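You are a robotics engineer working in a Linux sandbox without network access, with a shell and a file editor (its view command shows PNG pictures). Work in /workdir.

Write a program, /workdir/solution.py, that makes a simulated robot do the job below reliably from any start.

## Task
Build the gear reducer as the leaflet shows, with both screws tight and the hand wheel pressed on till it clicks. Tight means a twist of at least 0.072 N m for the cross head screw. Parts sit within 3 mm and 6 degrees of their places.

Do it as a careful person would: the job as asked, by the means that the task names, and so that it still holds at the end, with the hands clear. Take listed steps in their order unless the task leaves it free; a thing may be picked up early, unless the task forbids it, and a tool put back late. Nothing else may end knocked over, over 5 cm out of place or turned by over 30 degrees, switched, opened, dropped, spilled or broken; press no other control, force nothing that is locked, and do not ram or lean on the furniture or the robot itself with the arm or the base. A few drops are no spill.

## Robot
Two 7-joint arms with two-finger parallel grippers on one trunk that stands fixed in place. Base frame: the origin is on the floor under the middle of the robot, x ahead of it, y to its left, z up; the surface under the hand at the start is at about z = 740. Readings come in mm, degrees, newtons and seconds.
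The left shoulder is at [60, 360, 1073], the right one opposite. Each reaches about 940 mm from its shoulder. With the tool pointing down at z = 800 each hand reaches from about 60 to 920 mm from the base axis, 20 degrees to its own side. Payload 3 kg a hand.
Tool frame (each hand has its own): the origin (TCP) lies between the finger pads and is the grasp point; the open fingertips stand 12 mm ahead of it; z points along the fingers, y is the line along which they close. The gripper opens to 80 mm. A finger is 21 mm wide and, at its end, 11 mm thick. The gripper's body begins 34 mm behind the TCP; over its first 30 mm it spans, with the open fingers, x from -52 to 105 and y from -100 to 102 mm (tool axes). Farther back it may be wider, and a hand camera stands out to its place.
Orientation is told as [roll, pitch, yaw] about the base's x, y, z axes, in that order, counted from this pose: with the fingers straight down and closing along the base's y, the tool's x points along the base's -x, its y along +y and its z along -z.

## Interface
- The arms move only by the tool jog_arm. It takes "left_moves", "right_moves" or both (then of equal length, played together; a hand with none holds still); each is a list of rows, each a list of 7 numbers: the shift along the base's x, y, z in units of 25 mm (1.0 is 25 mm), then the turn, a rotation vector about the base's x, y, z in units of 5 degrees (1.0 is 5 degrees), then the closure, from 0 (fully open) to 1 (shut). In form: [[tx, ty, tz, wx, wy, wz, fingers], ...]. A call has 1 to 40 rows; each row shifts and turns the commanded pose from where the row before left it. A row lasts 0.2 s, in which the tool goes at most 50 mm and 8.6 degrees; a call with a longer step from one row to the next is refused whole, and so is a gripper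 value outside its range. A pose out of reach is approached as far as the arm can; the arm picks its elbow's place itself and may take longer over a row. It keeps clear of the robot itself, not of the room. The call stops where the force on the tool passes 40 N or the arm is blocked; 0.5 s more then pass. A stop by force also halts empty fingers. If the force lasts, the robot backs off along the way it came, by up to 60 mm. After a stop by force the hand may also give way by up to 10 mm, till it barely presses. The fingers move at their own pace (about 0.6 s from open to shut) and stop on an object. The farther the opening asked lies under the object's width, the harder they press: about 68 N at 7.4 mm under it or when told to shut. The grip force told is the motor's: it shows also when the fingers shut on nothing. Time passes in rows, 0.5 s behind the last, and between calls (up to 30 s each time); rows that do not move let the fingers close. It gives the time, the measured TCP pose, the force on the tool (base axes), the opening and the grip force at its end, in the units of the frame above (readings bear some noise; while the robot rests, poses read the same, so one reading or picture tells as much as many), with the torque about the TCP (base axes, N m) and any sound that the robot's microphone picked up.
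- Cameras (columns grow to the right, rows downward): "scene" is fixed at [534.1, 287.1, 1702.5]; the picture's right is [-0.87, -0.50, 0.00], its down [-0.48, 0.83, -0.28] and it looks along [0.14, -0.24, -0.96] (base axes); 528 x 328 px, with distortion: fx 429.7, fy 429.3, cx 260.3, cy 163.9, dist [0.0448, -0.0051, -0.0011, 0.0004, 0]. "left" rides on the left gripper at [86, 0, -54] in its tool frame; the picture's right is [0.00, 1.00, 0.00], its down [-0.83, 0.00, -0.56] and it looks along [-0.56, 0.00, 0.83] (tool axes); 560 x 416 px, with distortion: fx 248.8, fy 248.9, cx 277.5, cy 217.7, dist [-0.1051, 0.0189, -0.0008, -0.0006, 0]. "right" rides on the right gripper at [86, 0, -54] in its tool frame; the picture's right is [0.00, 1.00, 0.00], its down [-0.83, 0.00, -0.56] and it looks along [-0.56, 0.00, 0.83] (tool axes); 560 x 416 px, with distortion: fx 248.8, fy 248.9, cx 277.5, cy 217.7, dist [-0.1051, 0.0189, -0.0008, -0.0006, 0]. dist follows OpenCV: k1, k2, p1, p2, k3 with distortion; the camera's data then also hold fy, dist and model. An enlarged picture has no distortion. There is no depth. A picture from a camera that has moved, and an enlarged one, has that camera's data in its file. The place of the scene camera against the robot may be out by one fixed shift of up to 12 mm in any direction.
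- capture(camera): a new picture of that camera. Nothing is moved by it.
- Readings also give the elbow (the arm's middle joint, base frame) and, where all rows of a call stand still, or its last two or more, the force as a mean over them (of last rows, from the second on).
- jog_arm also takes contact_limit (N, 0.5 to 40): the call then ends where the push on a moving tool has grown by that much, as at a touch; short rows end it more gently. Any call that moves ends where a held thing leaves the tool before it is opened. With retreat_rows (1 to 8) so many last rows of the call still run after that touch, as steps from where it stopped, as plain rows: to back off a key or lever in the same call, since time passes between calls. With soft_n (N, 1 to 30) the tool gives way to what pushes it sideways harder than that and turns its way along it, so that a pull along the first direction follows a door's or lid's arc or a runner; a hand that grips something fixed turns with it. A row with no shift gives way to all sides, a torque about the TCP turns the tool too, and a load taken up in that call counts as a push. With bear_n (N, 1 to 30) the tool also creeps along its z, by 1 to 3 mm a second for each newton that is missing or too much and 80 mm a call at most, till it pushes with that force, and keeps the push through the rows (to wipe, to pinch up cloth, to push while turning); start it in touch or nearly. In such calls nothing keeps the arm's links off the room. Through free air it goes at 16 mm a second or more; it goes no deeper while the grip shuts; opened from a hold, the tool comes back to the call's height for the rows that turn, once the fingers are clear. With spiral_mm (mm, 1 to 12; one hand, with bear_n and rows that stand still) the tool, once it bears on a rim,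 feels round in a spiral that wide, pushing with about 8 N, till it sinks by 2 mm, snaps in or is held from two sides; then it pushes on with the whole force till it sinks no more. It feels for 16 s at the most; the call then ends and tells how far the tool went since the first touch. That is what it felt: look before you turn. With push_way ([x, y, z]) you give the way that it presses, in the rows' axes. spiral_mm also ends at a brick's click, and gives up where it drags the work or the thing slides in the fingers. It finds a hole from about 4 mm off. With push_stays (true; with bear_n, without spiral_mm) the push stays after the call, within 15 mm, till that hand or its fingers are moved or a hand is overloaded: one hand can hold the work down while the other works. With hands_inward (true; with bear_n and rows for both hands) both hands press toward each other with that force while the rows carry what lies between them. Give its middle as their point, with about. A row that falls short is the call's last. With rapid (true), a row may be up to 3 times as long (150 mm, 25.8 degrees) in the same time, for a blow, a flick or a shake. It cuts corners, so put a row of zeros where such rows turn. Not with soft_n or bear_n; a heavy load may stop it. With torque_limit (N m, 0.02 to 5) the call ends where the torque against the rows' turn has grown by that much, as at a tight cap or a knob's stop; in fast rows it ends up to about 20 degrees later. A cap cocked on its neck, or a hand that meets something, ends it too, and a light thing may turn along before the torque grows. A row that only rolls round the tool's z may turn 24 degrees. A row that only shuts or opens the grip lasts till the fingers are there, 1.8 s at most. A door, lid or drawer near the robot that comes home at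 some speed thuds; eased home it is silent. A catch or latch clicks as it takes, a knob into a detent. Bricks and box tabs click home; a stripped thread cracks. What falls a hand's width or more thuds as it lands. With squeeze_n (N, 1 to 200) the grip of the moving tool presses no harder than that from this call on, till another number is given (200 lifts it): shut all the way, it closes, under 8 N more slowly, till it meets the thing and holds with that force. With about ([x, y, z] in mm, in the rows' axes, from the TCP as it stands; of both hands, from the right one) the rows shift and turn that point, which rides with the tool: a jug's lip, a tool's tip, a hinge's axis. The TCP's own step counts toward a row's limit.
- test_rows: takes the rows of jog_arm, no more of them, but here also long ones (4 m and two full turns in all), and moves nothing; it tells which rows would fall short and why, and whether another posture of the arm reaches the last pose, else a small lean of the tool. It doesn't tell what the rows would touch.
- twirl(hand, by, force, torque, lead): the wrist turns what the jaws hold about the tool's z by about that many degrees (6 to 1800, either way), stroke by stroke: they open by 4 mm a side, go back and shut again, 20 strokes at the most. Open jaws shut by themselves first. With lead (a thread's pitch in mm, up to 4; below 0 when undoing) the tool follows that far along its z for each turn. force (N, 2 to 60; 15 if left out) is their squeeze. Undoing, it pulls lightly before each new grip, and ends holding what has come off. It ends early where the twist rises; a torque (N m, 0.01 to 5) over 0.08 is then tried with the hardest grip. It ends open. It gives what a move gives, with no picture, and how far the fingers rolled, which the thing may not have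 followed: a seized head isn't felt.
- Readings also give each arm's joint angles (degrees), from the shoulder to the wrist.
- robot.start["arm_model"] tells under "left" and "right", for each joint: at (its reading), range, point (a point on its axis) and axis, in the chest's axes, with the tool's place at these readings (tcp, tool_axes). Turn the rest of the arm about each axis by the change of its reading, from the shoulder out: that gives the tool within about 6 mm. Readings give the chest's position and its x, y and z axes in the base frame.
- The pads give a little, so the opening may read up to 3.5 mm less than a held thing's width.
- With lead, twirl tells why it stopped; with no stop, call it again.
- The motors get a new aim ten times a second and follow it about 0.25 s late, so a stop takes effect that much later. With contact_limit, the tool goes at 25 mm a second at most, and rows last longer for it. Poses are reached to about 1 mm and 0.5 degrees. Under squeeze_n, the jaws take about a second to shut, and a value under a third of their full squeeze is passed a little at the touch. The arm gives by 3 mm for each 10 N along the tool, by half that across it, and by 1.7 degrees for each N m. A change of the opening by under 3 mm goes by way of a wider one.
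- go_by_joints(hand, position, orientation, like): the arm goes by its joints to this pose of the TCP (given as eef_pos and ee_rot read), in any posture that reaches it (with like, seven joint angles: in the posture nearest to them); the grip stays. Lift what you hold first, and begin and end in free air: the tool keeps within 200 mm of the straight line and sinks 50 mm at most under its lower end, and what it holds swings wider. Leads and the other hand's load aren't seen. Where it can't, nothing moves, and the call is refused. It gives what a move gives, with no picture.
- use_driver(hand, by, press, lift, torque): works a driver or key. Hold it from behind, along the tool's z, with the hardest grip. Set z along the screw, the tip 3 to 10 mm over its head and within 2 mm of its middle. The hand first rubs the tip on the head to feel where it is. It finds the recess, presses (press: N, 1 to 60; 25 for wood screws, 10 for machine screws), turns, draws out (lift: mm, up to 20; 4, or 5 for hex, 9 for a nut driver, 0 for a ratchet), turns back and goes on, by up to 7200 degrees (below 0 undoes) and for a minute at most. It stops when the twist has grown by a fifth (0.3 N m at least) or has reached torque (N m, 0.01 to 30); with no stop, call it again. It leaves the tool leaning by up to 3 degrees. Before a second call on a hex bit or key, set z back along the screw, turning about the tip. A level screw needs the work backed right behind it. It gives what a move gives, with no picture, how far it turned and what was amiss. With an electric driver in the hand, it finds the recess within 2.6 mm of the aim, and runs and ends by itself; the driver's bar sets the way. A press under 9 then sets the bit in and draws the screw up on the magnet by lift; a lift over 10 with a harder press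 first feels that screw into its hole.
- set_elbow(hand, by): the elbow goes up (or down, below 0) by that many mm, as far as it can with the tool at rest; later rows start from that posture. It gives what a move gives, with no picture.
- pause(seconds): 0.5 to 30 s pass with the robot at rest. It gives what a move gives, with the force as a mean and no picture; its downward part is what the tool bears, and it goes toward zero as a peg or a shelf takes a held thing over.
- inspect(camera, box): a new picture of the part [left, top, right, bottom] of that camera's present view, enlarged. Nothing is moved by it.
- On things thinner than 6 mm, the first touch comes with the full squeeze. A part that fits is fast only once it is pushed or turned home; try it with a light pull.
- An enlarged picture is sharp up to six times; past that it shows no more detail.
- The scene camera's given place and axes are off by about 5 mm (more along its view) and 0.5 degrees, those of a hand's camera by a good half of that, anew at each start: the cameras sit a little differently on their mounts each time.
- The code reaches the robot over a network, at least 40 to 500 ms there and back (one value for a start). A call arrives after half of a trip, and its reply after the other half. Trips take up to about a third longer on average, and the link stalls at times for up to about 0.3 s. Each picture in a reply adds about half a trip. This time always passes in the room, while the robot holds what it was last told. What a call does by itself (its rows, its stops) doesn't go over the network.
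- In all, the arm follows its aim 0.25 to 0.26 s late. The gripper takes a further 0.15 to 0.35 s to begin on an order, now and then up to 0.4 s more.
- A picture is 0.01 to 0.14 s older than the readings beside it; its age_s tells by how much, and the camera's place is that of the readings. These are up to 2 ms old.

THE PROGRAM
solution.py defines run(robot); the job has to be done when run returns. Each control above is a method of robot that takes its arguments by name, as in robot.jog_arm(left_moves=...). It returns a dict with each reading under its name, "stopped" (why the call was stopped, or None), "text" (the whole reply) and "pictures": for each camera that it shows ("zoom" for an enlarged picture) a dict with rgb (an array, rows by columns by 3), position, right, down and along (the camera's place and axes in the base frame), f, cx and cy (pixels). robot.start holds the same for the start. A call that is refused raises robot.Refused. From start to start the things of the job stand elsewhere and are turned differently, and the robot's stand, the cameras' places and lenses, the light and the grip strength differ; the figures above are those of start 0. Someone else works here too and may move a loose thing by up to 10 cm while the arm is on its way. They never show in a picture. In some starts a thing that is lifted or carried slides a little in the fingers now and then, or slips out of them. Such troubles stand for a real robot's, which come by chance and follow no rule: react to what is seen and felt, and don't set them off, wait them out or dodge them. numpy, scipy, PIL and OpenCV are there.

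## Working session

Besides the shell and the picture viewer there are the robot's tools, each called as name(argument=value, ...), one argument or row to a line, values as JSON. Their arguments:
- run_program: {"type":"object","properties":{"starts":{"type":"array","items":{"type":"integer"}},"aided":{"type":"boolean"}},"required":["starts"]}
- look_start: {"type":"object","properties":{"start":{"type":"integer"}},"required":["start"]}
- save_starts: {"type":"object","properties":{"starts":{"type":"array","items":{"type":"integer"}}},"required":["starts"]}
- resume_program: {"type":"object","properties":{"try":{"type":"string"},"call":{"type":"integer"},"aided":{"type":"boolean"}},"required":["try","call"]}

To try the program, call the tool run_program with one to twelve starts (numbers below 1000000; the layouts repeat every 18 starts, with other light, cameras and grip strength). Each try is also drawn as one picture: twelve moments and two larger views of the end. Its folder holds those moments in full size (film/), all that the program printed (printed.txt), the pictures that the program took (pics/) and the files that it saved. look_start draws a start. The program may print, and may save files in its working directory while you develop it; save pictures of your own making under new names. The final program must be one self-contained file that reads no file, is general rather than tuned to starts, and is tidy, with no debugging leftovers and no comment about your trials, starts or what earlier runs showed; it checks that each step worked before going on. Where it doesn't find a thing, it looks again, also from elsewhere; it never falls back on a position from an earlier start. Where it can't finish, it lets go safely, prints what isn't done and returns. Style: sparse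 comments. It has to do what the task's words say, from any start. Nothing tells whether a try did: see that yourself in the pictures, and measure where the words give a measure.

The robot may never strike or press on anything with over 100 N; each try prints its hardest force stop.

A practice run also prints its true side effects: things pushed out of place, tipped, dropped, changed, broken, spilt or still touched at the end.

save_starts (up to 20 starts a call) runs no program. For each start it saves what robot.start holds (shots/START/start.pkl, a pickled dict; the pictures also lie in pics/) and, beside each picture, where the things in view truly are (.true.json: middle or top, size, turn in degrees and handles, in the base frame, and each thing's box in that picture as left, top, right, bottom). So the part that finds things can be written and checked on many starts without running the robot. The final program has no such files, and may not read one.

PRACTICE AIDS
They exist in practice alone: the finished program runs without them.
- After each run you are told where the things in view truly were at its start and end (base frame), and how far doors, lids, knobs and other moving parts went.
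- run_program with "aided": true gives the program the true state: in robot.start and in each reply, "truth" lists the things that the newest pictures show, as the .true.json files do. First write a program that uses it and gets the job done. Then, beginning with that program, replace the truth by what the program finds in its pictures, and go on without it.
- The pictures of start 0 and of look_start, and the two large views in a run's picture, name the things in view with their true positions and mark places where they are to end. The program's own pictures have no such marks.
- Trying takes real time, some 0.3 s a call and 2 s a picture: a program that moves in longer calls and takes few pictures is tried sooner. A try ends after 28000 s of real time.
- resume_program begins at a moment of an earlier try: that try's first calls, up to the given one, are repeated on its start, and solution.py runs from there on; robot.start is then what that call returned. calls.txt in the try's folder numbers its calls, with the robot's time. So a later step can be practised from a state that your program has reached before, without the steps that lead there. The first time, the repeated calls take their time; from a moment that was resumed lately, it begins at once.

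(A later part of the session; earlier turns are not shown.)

```bash
cd /workdir && wc -l src/*.py dev.py && cat build.sh && cat src/a_geom.py src/b_parts.py
```

```text
   457 src/a_geom.py
   236 src/b_parts.py
   203 src/c_arm.py
   267 src/d_cell.py
   409 src/e_find.py
   348 src/f_job.py
   103 dev.py
  2023 total
#!/bin/bash
cd /workdir; cat src/[a-y]_*.py dev.py > solution.py
if [ -n "$2" ]; then echo "STATE = '$(base64 -w0 $2)'" >> solution.py; else echo "STATE = None" >> solution.py; fi
cat ${1:-exp.py} >> solution.py; python3 -m py_compile solution.py
import functools
import itertools

import cv2
import numpy as np
from scipy import ndimage
from scipy.spatial import cKDTree
from scipy.spatial.transform import Rotation

TABLE = 740.0
UP = np.array([0.0, 0.0, 1.0])
DOWNWARD = np.diag([-1.0, 1.0, -1.0])


# ---------------------------------------------------------------- geometry

def rot(vector):
    return Rotation.from_rotvec(np.asarray(vector, float), degrees=True).as_matrix()


def rotvec(matrix):
    return Rotation.from_matrix(matrix[:3, :3]).as_rotvec(degrees=True)


def frame(place=(0, 0, 0), turn=None):
    pose = np.eye(4)
    pose[:3, 3] = place
    if turn is not None:
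        pose[:3, :3] = turn if np.ndim(turn) == 2 else rot([0, 0, turn])
    return pose


def inv(pose):
    return np.linalg.inv(pose)


def carry(pose, points):
    return np.asarray(points, float) @ pose[:3, :3].T + pose[:3, 3]


def shifted(pose, by):
    return frame(by) @ pose


def raised(pose, height):
    return shifted(pose, height * UP)


def nudged(pose, step):
    """The pose shifted by step[:3] and turned about its own origin by step[3:], in the outer axes."""
    return frame(pose[:3, 3] + step[:3], rot(step[3:]) @ pose[:3, :3])


def swung(pose, pivot, turn):
    """The pose turned about a point of its own, by a rotation vector in the outer axes."""
    return nudged(pose @ frame(pivot), np.r_[0, 0, 0, turn]) @ frame(-pivot)


def difference(a, b):
    return np.r_[a[:3, 3] - b[:3, 3], rotvec(a[:3, :3] @ b[:3, :3].T)]


def yaw_of(pose):
    return np.degrees(np.arctan2(pose[1, 0], pose[0, 0]))


def turn_between(a, b):
    axis = np.cross(a, b)
    return rot(unit(axis) * np.degrees(np.arctan2(norm(axis), a @ b)))


def lean_of(pose):
    return np.degrees(np.arccos(np.clip(pose[2, 2], -1, 1)))


def wrap(angle, period=360.0):
    return (angle + period / 2) % period - period / 2


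def first(entry):
    return entry[0]


def norm(vector):
    return float(np.linalg.norm(vector))


def unit(vectors):
    return vectors / (np.linalg.norm(vectors, axis=-1, keepdims=True) + 1e-9)


def polar(radius, degrees):
    angle = np.radians(degrees)
    return np.stack([radius * np.cos(angle), radius * np.sin(angle)], -1)


# ---------------------------------------------------------------- shapes

class Round:
    """A body of revolution; the profile lists (z, radius) from the bottom up."""

    def __init__(self, profile, at=(0, 0), rims=None):
        self.z, self.r = np.array(profile, float).T
        self.at, self.low, self.high = np.array(at, float), self.z[0], self.z[-1]
        self.rims = range(len(profile)) if rims is None else rims
        self.box = np.array([[*self.at - self.r.max(), self.low], [*self.at + self.r.max(), self.high]])

    def contains(self, points):
        z = points[..., 2]
        away = np.hypot(points[..., 0] - self.at[0], points[..., 1] - self.at[1])
        return away < np.interp(z, self.z, self.r, left=0, right=0)

    def lines(self, eye, pitch, hollow):
        for i in self.rims:
            count = max(16, int(2 * np.pi * self.r[i] / pitch))
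            angles = np.arange(count) * 360 / count
            yield (np.c_[self.at + polar(self.r[i], angles), np.full(count, self.z[i])],
                   np.c_[polar(1, angles + 90), np.zeros(count)])
        toward = eye[:2] - self.at
        for i in range(len(self.z) - 1):
            if not hollow and self.r[i] == self.r[i + 1] and norm(toward) > 2 * self.r[i]:
                middle = np.degrees(np.arctan2(toward[1], toward[0]))
                half = np.degrees(np.arccos(self.r[i] / norm(toward)))
                for side in self.at + polar(self.r[i], np.array([middle - half, middle + half])):
                    yield segment([*side, self.z[i]], [*side, self.z[i + 1]], pitch)


class Prism:
    """An upright prism whose outline can be seen whole from its middle."""

    def __init__(self, outline, low, high, at=(0, 0), levels=None, uprights=True):
        self.at = np.array(at, float)
        self.outline = np.array(outline, float)
        self.low, self.high, self.uprights = low, high, uprights
        self.levels = (low, high) if levels is None else levels
        self.box = np.array([[*self.at + self.outline.min(0), low], [*self.at + self.outline.max(0), high]])
        after = np.roll(self.outline, -1, 0)
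        dense = np.concatenate([np.linspace(a, b, 60) for a, b in zip(self.outline, after)])
        self.reach = np.interp(np.linspace(-np.pi, np.pi, 1441), np.arctan2(dense[:, 1], dense[:, 0]),
                               np.hypot(*dense.T), period=2 * np.pi)

    def contains(self, points):
        x, y, z = points[..., 0] - self.at[0], points[..., 1] - self.at[1], points[..., 2]
        reach = self.reach[np.rint(np.arctan2(y, x) * 720 / np.pi + 720).astype(int)]
        return (z > self.low) & (z < self.high) & (np.hypot(x, y) < reach)

    def lines(self, eye, pitch, hollow):
        corners = self.outline + self.at
        for a, b in zip(corners, np.roll(corners, -1, 0)):
            for z in self.levels:
                yield segment([*a, z], [*b, z], pitch)
            if self.uprights:
                yield segment([*a, self.low], [*a, self.high], pitch)


class Strokes:
    """Free lines that only count as edges."""

    def __init__(self, pairs):
        self.pairs = pairs

    def lines(self, eye, pitch, hollow):
        return [segment(a, b, pitch) for a, b in self.pairs]


def segment(a, b, pitch):
    a, b = np.array(a, float), np.array(b, float)
    count = max(1, int(norm(b - a) / pitch))
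    share = (np.arange(count) + 0.5)[:, None] / count
    return a + share * (b - a), np.tile((b - a) / norm(b - a), (count, 1))


def rectangle(length, width):
    return np.array([[1, 1], [-1, 1], [-1, -1], [1, -1]]) * [length / 2, width / 2]


def hexagon(across, turn=0.0):
    return polar(across / np.sqrt(3), np.arange(6) * 60 + turn)


RAY = np.r_[0.5:6:0.5, 6:30:1.0, 30:170:2.5]


def crossing(box, points, ways):
    """How far from its point each ray enters the box and leaves it."""
    sides = (box[:, :, None] - points.T) / (ways.T + 1e-12)
    return sides.min(0).max(0).clip(RAY[0]), sides.max(0).min(0).clip(max=RAY[-1])


class Shape:
    def __init__(self, bodies, holes=(), marks=(), pitch=1.0):
        self.bodies, self.holes, self.marks, self.pitch = bodies, holes, marks, pitch

    def contains(self, points, bodies=None):
        inside = np.any([body.contains(points) for body in bodies or self.bodies], 0)
        for hole in self.holes:
            inside[inside] = ~hole.contains(points[inside])
        return inside

    def hides(self, points, ways):
        hidden = np.zeros(len(points), bool)
        for body in self.bodies:
            enter, leave = crossing(body.box, points, ways)
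            rays = np.flatnonzero((enter < leave) & ~hidden)
            if len(rays):
                ray, step = np.nonzero((RAY >= enter[rays, None]) & (RAY <= leave[rays, None]))
                rays = rays[ray]
                hidden[rays[self.contains(points[rays] + ways[rays] * RAY[step, None], [body])]] = True
        return hidden

    def edges(self, eye):
        lines = [line for group in (self.bodies, self.holes, self.marks) for item in group
                 for line in item.lines(eye, self.pitch, group is self.holes)]
        return [np.concatenate(part) for part in zip(*lines)]


class Group:
    """Shapes that keep their places among each other, given as (shape, pose) pairs."""

    def __init__(self, members):
        self.members = members

    def contains(self, points):
        return np.any([shape.contains(carry(inv(pose), points)) for shape, pose in self.members], 0)

    def hides(self, points, ways):
        hidden = np.zeros(len(points), bool)
        for shape, pose in self.members:
            hidden[~hidden] = shape.hides(carry(inv(pose), points[~hidden]), ways[~hidden] @ pose[:3, :3])
        return hidden

    def edges(self, eye):
        lines = [(pose, *shape.edges(carry(inv(pose), eye))) for shape, pose in self.members]
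        return (np.concatenate([carry(pose, points) for pose, points, _ in lines]),
                np.concatenate([ways @ pose[:3, :3].T for pose, _, ways in lines]))


# ---------------------------------------------------------------- pictures

class View:
    """A picture without distortion, and the pose of the camera that took it."""

    def __init__(self, picture, pose=None):
        self.f, self.centre = picture["f"], np.array([picture["cx"], picture["cy"]])
        self.rgb = np.ascontiguousarray(picture["rgb"])
        if picture.get("dist") is not None:
            lens = np.array([[self.f, 0, picture["cx"]], [0, picture["fy"], picture["cy"]], [0, 0, 1]])
            self.rgb = cv2.undistort(self.rgb, lens, np.array(picture["dist"], float))
        if pose is None:
            pose = frame(picture["position"], np.array([picture[k] for k in ("right", "down", "along")]).T)
        self.pose = pose
        self.size = np.array(self.rgb.shape[1::-1])
        self.tone = cv2.GaussianBlur(self.rgb.astype(np.float32) + 25, (0, 0), 0.7)

    @property
    def eye(self):
        return self.pose[:3, 3]

    @property
    def pixels(self):
        return np.stack(np.meshgrid(*map(np.arange, self.size)), -1)

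    def project(self, points):
        local = (points - self.eye) @ self.pose[:3, :3]
        return self.centre + self.f * local[..., :2] / np.maximum(local[..., 2:], 1)

    def ground(self, pixels, z):
        flat = (np.asarray(pixels, float) - self.centre) / self.f
        way = np.concatenate([flat, np.ones(flat.shape[:-1] + (1,))], -1) @ self.pose[:3, :3].T
        return self.eye + way * (z - self.eye[2]) / way[..., 2:]

    def shows(self, pixels, margin=3):
        return ((pixels > margin) & (pixels < self.size - 1 - margin)).all(-1)

    def scale(self, point):
        return self.f / ((point - self.eye) @ self.pose[:3, 2])

    def sample(self, pixels, image=None):
        image = self.tone if image is None else image
        flat = pixels.reshape(-1, 2).astype(np.float32)
        rows = np.resize(flat, (len(flat) // 4096 + 1, 4096, 2))
        values = cv2.remap(image, rows, None, cv2.INTER_LINEAR, borderMode=cv2.BORDER_REPLICATE)
        return values.reshape(-1, *image.shape[2:])[:len(flat)].reshape(pixels.shape[:-1] + image.shape[2:])

    def from_above(self, point, size, scale):
        """What the camera would show round the point if it looked straight down, in so many pixels a mm."""
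        pose, count = frame(self.eye, DOWNWARD), int(size * scale)
        x, y, depth = carry(inv(pose), point) * scale
        flat = View({"rgb": np.zeros((count, count, 3)), "f": depth, "cx": count / 2 - x, "cy": count / 2 - y}, pose)
        smooth = cv2.GaussianBlur(self.tone, (0, 0), 0.4 * self.scale(point) / scale)
        flat.tone = self.sample(self.project(flat.ground(flat.pixels, point[2])), smooth)
        return flat


def outline(view, shape, pose, scene=()):
    """The shape's edge points that the view shows, and their directions, in the shape's frame."""
    points, ways = shape.edges(carry(inv(pose), view.eye))
    world = carry(pose, points)
    keep = view.shows(view.project(world))
    keep[keep] = ~Group([(shape, pose), *scene]).hides(world[keep], unit(view.eye - world[keep]))
    return points[keep], ways[keep]


def across(view, pose, points, ways):
    pixels = view.project(carry(pose, points))
    along = unit(view.project(carry(pose, points + 0.05 * ways)) - pixels)
    return pixels, np.c_[-along[:, 1], along[:, 0]]


def nearest_edges(view, pixels, normals, reach):
    """Offset along each normal to the likeliest edge in the picture, and that edge's strength."""
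    steps = np.arange(-np.ceil(reach) - 1.5, np.ceil(reach) + 2, 0.5)
    line = pixels[:, None] + steps[:, None] * normals[:, None]
    aside = normals[:, None, ::-1] * [1, -1]
    tone = sum(view.sample(line + k * aside) for k in (-1.2, 0, 1.2)) / 3
    slope = np.linalg.norm((tone[:, 2:] - tone[:, :-2]) / tone.mean(1, keepdims=True), axis=2)
    before, middle, after = slope[:, :-2], slope[:, 1:-1], slope[:, 2:]
    peaks = (middle > before) & (middle >= after)
    best = np.argmax(peaks * np.sqrt(middle) * np.exp(-(steps[2:-2] / reach) ** 2), 1)
    before, middle, after, peaks = (a[np.arange(len(best)), best] for a in (before, middle, after, peaks))
    offset = steps[2:-2][best] + 0.25 * (after - before) / np.maximum(2 * middle - before - after, 1e-6)
    return offset * peaks, middle * peaks


class Fit:
    """A measured pose, the share of its edge points that the pictures bear out, and how many there are."""

    def __init__(self, pose, support, count):
        self.pose, self.support, self.count = pose, support, count


def fit(views, shape, pose, slack, scene=(), reach=2.0, pivot=(0, 0, 0), expect=None):
    """Fits the shape's edges to the pictures; slack tells how far the pivot may be off (mm, degrees)."""
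    back = frame(-np.asarray(pivot, float))
    start, pose = (pose if expect is None else expect) @ frame(pivot), pose @ frame(pivot)
    prior = np.diag(1 / np.square(np.asarray(slack, float)))
    for stage, window in enumerate(np.geomspace(reach, min(reach, 0.3), 8)):
        if stage % 3 == 0:
            seen = [outline(view, shape, pose @ back, scene) for view in views]
        terms = []
        for view, (points, ways) in zip(views, seen):
            if len(points) < 8:
                continue
            points = points - pivot
            pixels, normals = across(view, pose, points, ways)
            width = max(2.0, window * view.scale(pose[:3, 3]))
            offset, strength = nearest_edges(view, pixels, normals, width)
            slopes = np.stack([((view.project(carry(nudged(pose, step), points)) - pixels) * normals).sum(1)
                               for step in np.eye(6) * 0.01], 1) / 0.01
            terms.append((slopes, offset, strength, np.full(len(offset), width)))
        if not terms:
            return Fit(pose @ back, 0.0, 0)
        slopes, offset, strength, width = (np.concatenate(part) for part in zip(*terms))
        step = np.zeros(6)
        for _ in range(4):
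            miss = offset - slopes @ step
            weight = np.clip(strength / 0.1, 0, 1) / (1 + (3 * miss / width) ** 2) * 4 / width ** 2
            hessian = slopes.T @ (slopes * weight[:, None]) + prior
            step = np.linalg.solve(hessian, slopes.T @ (weight * offset) - prior @ difference(pose, start))
        pose = nudged(pose, step)
    support = np.mean((np.abs(miss) < 0.5 * width) & (strength > 0.025))
< truncated lines 375-422 >
...space(-radius, radius, 2 * int(np.ceil(radius * scale / max(1.0, 0.8 * blur))) + 1)
    shifts = np.array(list(itertools.product(steps, steps))) @ (np.eye(3) if level else view.pose[:3, :3].T)[:2]
    return scan([view], [edge_maps(view, blur)], shape, poses, shifts, scene)


def scan(views, maps, shape, poses, shifts, scene=()):
    """For each pose, the shift that suits the edge maps of the views best, as (score, pose); best first."""
    found = []
    for pose in poses:
        score = np.zeros(len(shifts))
        for view, layers in zip(views, maps):
            points, ways = outline(view, shape, pose, scene)
            if len(points) < 8:
                continue
            every = 1 + len(points) // 500
            numbers = map_numbers(across(view, pose, points[::every], ways[::every])[1])
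            local = carry(inv(view.pose) @ pose, points[::every]).astype(np.float32)
            moves = (shifts @ view.pose[:3, :3]).astype(np.float32)
            x, y, depth = (local[:, k] + moves[:, k, None] for k in range(3))
            u, v = (np.clip(float(view.f) * a / depth + float(centre + 0.5), 0, size - 1).astype(np.int32)
                    for a, centre, size in zip((x, y), view.centre, view.size.tolist()))
            score += layers[numbers, v, u].mean(1) / len(views)
        found.append((float(score.max()), shifted(pose, shifts[np.argmax(score)] * score.any())))
    return sorted(found, key=first, reverse=True)


def sweep(view, kind, point, radius, explained):
    """Slides a part's sketch over the point's level, turned every way; edges at the explained points don't
    count. Gives (evidence, pose) for the best place of each turn."""
    scale = 1.3 / kind.grain
    flat = view.from_above(point, 2 * radius + 1.3 * kind.size, scale)
    steps = int(radius * scale)
    maps = (100 * unexplained(flat, 0.8, explained, max(1.0, scale))).astype(np.int16)
    windows = np.lib.stride_tricks.sliding_window_view(maps, (2 * steps + 1,) * 2, axis=(1, 2))
    facing, centred = frame(point, turn_between(UP, flat.eye - point)), frame(-kind.middle)
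    found = []
    for attitude in kind.attitudes:
        points, ways = outline(flat, kind.sketch, facing @ attitude @ centred)
        for turn in np.linspace(0, 360, int(2 * kind.size / kind.grain), endpoint=False):
            pose = facing @ frame(turn=turn) @ attitude
            pixels, normals = across(flat, pose @ centred, points, ways)
            u, v = np.clip(np.rint(pixels).astype(int) - steps, 0, windows.shape[1] - 1).T
            cells = np.unique(np.ravel_multi_index((map_numbers(normals), v, u), windows.shape[:3]))
            evidence = windows[np.unravel_index(cells, windows.shape[:3])].sum(0, dtype=np.int32)
            best = np.unravel_index(np.argmax(evidence), evidence.shape)
            place = flat.ground(flat.project(point) + best[::-1] - steps, point[2])
            seen_from_there = turn_between(point - flat.eye, place - flat.eye) @ pose[:3, :3]
            found.append((evidence[best] / 100 / np.sqrt(len(cells)), frame(place, seen_from_there) @ centred))
    return found


# ---------------------------------------------------------------- the kit

PLATE, POST_TOP, FLANGE_TOP = 13.6, 59.0, 21.3
AXLES = (-46.3, -6.0, 34.3)
POSTS = (-80.0, 80.0)
HOLDER_SLOTS = (-86.0, -43.0, 0.0, 43.0, 86.0)


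def teeth(count, phase):
    """Outline of an involute gear of module 2."""
    radii = np.array([count - 2.5, count - 0.7, count + 0.7, count + 2.0])
    roll = np.arccos(np.minimum(1, count * np.cos(np.radians(20)) / radii))
    half = np.degrees((np.pi / 2 - 0.05) / count + 0.0149 - np.tan(roll) + roll)
    return np.concatenate([polar(np.r_[radii, radii[::-1]], np.r_[-half, half[::-1]] + (k + phase) * 360 / count)
                           for k in range(count)])


def bore(radius, chamfer, low, high, at=(0, 0)):
    return Round([(low, radius + chamfer), (low + chamfer, radius), (high - chamfer, radius),
                  (high, radius + chamfer)], at)


def flat(outline, z, at=(0, 0)):
    return Prism(outline, z, z, at, levels=[z], uprights=False)


def gear_shape(wheels, height):
    bodies = [Prism(teeth(count, phase), low, high, uprights=False) for count, phase, low, high in wheels]
    bodies.append(Round([(bodies[-1].high, 9.5), (height - 0.4, 9.5), (height, 9.1)], rims=[0, 2]))
    return Shape(bodies, [Prism(hexagon(10.8, 30), 0, height, uprights=False)], pitch=0.8)


def shaft_shape(length):
    return Shape([Round([(0, 3), (1, 3.95), (12, 3.95)], rims=[0, 1]), Prism(hexagon(9.9, 30), 12, 47),
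                  Prism(hexagon(8.1, 30), 47, 48.4, levels=[48.4], uprights=False),
                  Round([(48.4, 3.95), (length - 1, 3.95), (length, 3)], rims=[1, 2])], pitch=0.6)


class Grip:
    """A place on a part's axis for the pads: its height, its width, and how far ahead of the TCP it best lies."""

    def __init__(self, height, width, ahead):
        self.point, self.width, self.ahead = np.array([0.0, 0.0, height]), width, ahead


class Kind:
    """A sort of part. It stands on its origin, looks the same after a turn by the period, and can rest at
    the given tilts. Its first grip is the usual one; spins tells at which turns the pads fit, and how badly."""

    def __init__(self, name, shape, grips=(), rests=(0,), period=0, spins=None):
        self.name, self.shape, self.rests, self.period = name, shape, np.array(rests), period
        self.grips, self.spins = [Grip(*grip) for grip in grips], spins or dict.fromkeys(range(0, 360, 10), 0)
        points = np.concatenate([shape.edges(np.array(eye))[0] for eye in ([900, 0, 0], [0, 900, 0])])
        self.height, self.radius = points[:, 2].max(), np.hypot(*points[:, :2].T).max()
        steps = np.arange(-self.radius, self.radius, 2.5)
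        levels = {z for body in shape.bodies for z in (body.low + 0.01, body.high - 0.01)}
        faces = np.array(list(itertools.product(steps, steps, levels)))
        points = np.concatenate([points, faces[shape.contains(faces) & (faces[:, 2] > (0 if grips else 1))]])
        self.cloud = points[np.unique(np.rint(points / 2.2), axis=0, return_index=True)[1]]
        bulk = np.mgrid[-1:1:24j, -1:1:24j, 0.04:0.96:12j].reshape(3, -1).T * np.abs(points).max(0)
        self.bulk = bulk[shape.contains(bulk)]
        self.middle = np.array([0.0, 0.0, self.height / 2])
        self.size = np.hypot(2 * self.radius, self.height)
        self.seen_at = 14.0 if period == 360 else self.height / 2
        self.turns = [0] if period in (0, 360) else np.arange(0, period, 3.0 if period > 60 else 6.0)
        self.grain = np.clip(min(self.size / 22, self.radius / 4), 0.7, 2.5)
        if period == 360:
            self.sketch = Shape(shape.bodies, shape.holes, shape.marks, self.grain)
            self.attitudes = [frame(turn=rot([0, pitch, 0]) @ rot([roll, 0, 0]))
                              for pitch in (-30, -15, 0, 15, 30) for roll in (0, 30, -30, 90, -90, 180)]
        else:
            self.sketch = Shape([*map(rounded, shape.bodies)], [*map(rounded, shape.holes)], pitch=0.7 * self.grain)
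            self.attitudes = [frame(turn=rot([0, tilt, 0])) for tilt in range(0, 181, 15)]


def rounded(body):
    if isinstance(body, Round):
        return body
    radius = np.percentile(body.reach, 70)
    return Round([(body.low, radius), (body.high, radius)])


BASE = Kind("base", Shape(
    [Prism(rectangle(192, 60), 0, PLATE, levels=[PLATE], uprights=False),
     *[Round([(PLATE, 7), (POST_TOP - 0.4, 7), (POST_TOP, 6.6)], (x, 0), rims=[2]) for x in POSTS]],
    [*[bore(6.95, 0.8, -1, PLATE, (x, 0)) for x in AXLES], *[bore(2.4, 0.6, 45, POST_TOP, (x, 0)) for x in POSTS]],
    [flat(rectangle(30.6, 7.5), PLATE, (AXLES[0], -22.7))], pitch=1.5), period=360)
HOLDER = Kind("holder", Shape([Prism(rectangle(210, 50), 0, 16)], pitch=2.0), period=360)
REST = Kind("bridge rest", Shape(
    [Prism(rectangle(134, 40), 0, 3), *[Prism(rectangle(10, 38), 3, 14, (x, 0)) for x in (-62, 62)]], pitch=2.0),
    period=180)
BUSH = Kind("bush", Shape(
    [Round([(0, 6.3), (0.6, 6.9), (9, 6.9), (9, 9.6), (9.4, 10), (16.3, 10), (16.7, 9.6)], rims=[0, 1, 4, 5, 6])],
    [bore(4.25, 0.8, 0, 16.7)], pitch=0.5), [(13, 20, 9), (4.5, 13.8, 9)], (0, 80, 180))
FLATS = {spin: 0 if spin % 60 else 8 for spin in range(0, 360, 30)}
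INPUT_SHAFT = Kind("input shaft", shaft_shape(78), [(44, 10, 4), (62, 8, 6)], [90], 60, FLATS)
SHORT_SHAFT = Kind("short shaft", shaft_shape(60), [(42, 10, 3)], [90], 60, FLATS)
SPACER = Kind("spacer", Shape(
    [Round([(0, 9.1), (0.4, 9.5), (13.1, 9.5), (13.5, 9.1)])], [bore(6.2, 0.8, 0, 13.5)], pitch=0.5),
    [(9, 19, 7)], (0, 90))
DOUBLE_GEAR = Kind("double gear", gear_shape([(26, 0.5, 0, 10), (14, 0, 10, 24)], 35),
                   [(30.5, 19, 7.5), (17, 31.5, 7), (5, 55.5, 7)], (0, 126, 180), 180)
PINION = Kind("pinion", gear_shape([(14, 0, 0, 10)], 35), [(29.5, 19, 6), (20, 19, 6), (5, 31.5, 7)],
              (0, 105, 180), 180)
OUTPUT_GEAR = Kind("output gear", gear_shape([(26, 0.5, 0, 10)], 21.75), [(17, 19, 7), (5, 55.5, 7)],
                   (0, 90, 150), 180)
BRIDGE = Kind("bridge", Shape(
    [Prism(rectangle(179.5, 25.6), 0, 8)],
    [*[bore(4.3, 1.2, 0, 8, (x, 0)) for x in AXLES], *[bore(2.75, 1.2, 0, 8, (x, 0)) for x in POSTS]],
    [flat(rectangle(31, 5.5), 8, (AXLES[0], -9.8))]), [(4, 26, 4)], (0, 180), 360, {0: 0, 180: 0})
SCREW = Kind("screw", Shape(
    [Round([(0, 2), (0.5, 2.5), (12, 2.5), (12, 4.5), (15.15, 4.5), (16, 3.65)], rims=[0, 3, 4, 5])],
    [Round([(13, 0.1), (16, 2.9)], rims=[1])], pitch=0.3), [(14, 9, 7.5)], (80, 180))
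SOCKET = Shape([], marks=[flat(hexagon(10.8, 30), 0)], pitch=0.4)
WHEEL = Kind("hand wheel", Shape(
    [Round([(0, 14.8), (16.2, 14.8), (18, 13.1)])], [bore(4, 0.8, 0, 14)], pitch=0.6),
    [(10, 30, 5)], (0, 90, 180))

GEARS = (DOUBLE_GEAR, PINION, OUTPUT_GEAR)
SHAFTS = (INPUT_SHAFT, SHORT_SHAFT)

# Logarithms of lightness, red over green and blue over green, each against the bare table.
COLOURS = {BASE: (0.22, 0.02, 0.03), HOLDER: (-0.4, 0.01, 0.04), BRIDGE: (-0.32, -0.22, 0.41),
           BUSH: (-0.28, 0.31, -0.3), SPACER: (-0.85, 0.02, 0.01), PINION: (-0.3, 0.18, -0.72),
           DOUBLE_GEAR: (0.14, 0.04, -0.02), OUTPUT_GEAR: (-0.48, -0.38, -0.25), WHEEL: (-0.44, 0.75, -0.02),
           INPUT_SHAFT: (-0.85, 0.02, 0.02), SHORT_SHAFT: (-0.1, 0.02, 0.035), SCREW: (-0.1, 0.02, 0.035)}


class Seat:
    """Where a part belongs on the base, how far it travels once it has entered, the ways it may be turned,
    the shaft that keys it, the gear that it has to mesh with, and how much of the way it may slide by itself."""

    def __init__(self, x, z, entry, turns=range(0, 360, 10), shaft=None, mesh=None, drop=0.0):
        self.place, self.entry, self.turns = np.array([x, 0, z]), entry, turns
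        self.shaft, self.mesh, self.drop = shaft, mesh, drop

    @property
    def local(self):
        return frame(self.place, yaw_of(self.shaft.local) if self.shaft and self.shaft.known else 0)


class Part:
    """One thing of the kit. Its pose is counted from the part it rides on, and is None while not known."""

    def __init__(self, kind, pose=None, host=None, seat=None):
        self.kind, self.local, self.host, self.seat = kind, pose, host, seat
        self.last_seen, self.handy, self.misses, self.failures = None, False, 0, []

    @property
    def known(self):
        return self.local is not None and (self.host is None or self.host.known)

    def forget(self):
        if self.known:
            self.last_seen = self.pose
        self.local = self.host = None
        self.handy = False

    @property
    def pose(self):
        return self.local if self.host is None else self.host.pose @ self.local

    @pose.setter
    def pose(self, pose):
        self.local = pose if self.host is None else inv(self.host.pose) @ pose

    @property
    def middle(self):
        return carry(self.pose, self.kind.middle)

    def doubt(self, tools):
        """A cost for poses of the hand that are like those that have failed with this part."""
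        alike = [(np.abs(tools - failed) < [0.2, 0.2, 0.2, 15]).all((-2, -1)) for failed in self.failures]
        return 10 * np.sum(alike, 0)


# ---------------------------------------------------------------- the hand

WRIST = 207.0
MOUNT = frame([86, 0, -54], np.array([[0, 1, 0], [-0.827, 0, -0.5622], [-0.5622, 0, 0.827]]).T)


def finger_edges(opening):
    """The edges of the fingers that the hand's own camera sees, in the tool frame."""
    strokes = [((8.6, 9.4, -4.9), (8.6, 9.4, 8.7)), ((8.6, 14.3, -4.9), (8.6, 14.3, 8.7)),
               ((8.6, 1, 9.66), (8.6, 13.3, 9.66)), ((-9.3, 1, -5.2), (-9.3, 6.5, -5.2)),
               ((7.6, 8, -5.9), (-8.3, 8, -5.9)), ((10.15, 17.4, -10.35), (10.15, 25.2, -22.35)),
               ((-10.35, 11, -10.35), (-10.35, 17.3, -22.35))]
    both = [(np.array(pair) + [0, opening / 2, 0]) * [1, side, 1] for pair in strokes for side in (-1, 1)]
    return Shape([], marks=[Strokes(both)], pitch=0.7)


@functools.lru_cache
def hand_boxes(opening):
    """Rows of (low, high) corners in the tool frame: the two fingers first, then the rest of the hand."""
    finger = np.array([[[-9, 0, -6], [9, 14, 12]], [[-10.5, 8, -15], [10.5, 21, -6]],
                       [[-10.5, 12, -35], [10.5, 27, -15]]]) + [0, opening / 2, 0]
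    rest = [[[-33, -104, -55], [33, 104, -33.5]], [[-42, -104, -130], [42, 104, -55]],
            [[-53, -22, -130], [-20, 22, -43.5]], [[68, -26, -130], [102, 26, -52]],
            [[42, -65, -130], [75, 65, -62]], [[33, -30, -130], [107, 30, -62]]]
    return np.concatenate([finger, np.sort(finger * [1, -1, 1], axis=1), rest])


class Hand:
    """The hand as something that hides things from a camera."""

    def __init__(self, opening):
        self.boxes = np.concatenate([hand_boxes(opening)[:6], [[[-18, -102, -70], [18, 102, -34]]]])
        self.boxes[[0, 3], 1, 2] = 10

    def hides(self, points, ways):
        return np.any([np.less(*crossing(box, points, ways)) for box in self.boxes], 0)


CORNERS = np.array([[i, j, k] for i in (0, 1) for j in (0, 1) for k in (0, 1)])


def clearance(tool, boxes, cloud, least=15.0):
    """The least distance from the boxes of a hand at that pose to the points, if it is under the one given."""
    x, y, z = local = tool[:3, :3].T @ cloud.T - (tool[:3, 3] @ tool[:3, :3])[:, None]
    for low, high in boxes:
        (x0, y0, z0), (x1, y1, z1) = low - least, high + least
        near = local[:, (x > x0) & (x < x1) & (y > y0) & (y < y1) & (z > z0) & (z < z1)]
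        if near.size:
            outside = np.maximum(np.maximum(low[:, None] - near, near - high[:, None]), 0)
            least = min(least, np.sqrt((outside ** 2).sum(0).min()))
        if least == 0:
            break
    return least


def lowest(tool, boxes):
    up, middles, halves = tool[..., 2, :3], boxes.mean(1), np.ptp(boxes, axis=1) / 2
    return (up @ middles.T - np.abs(up) @ halves.T).min(-1) + tool[..., 2, 3]
```

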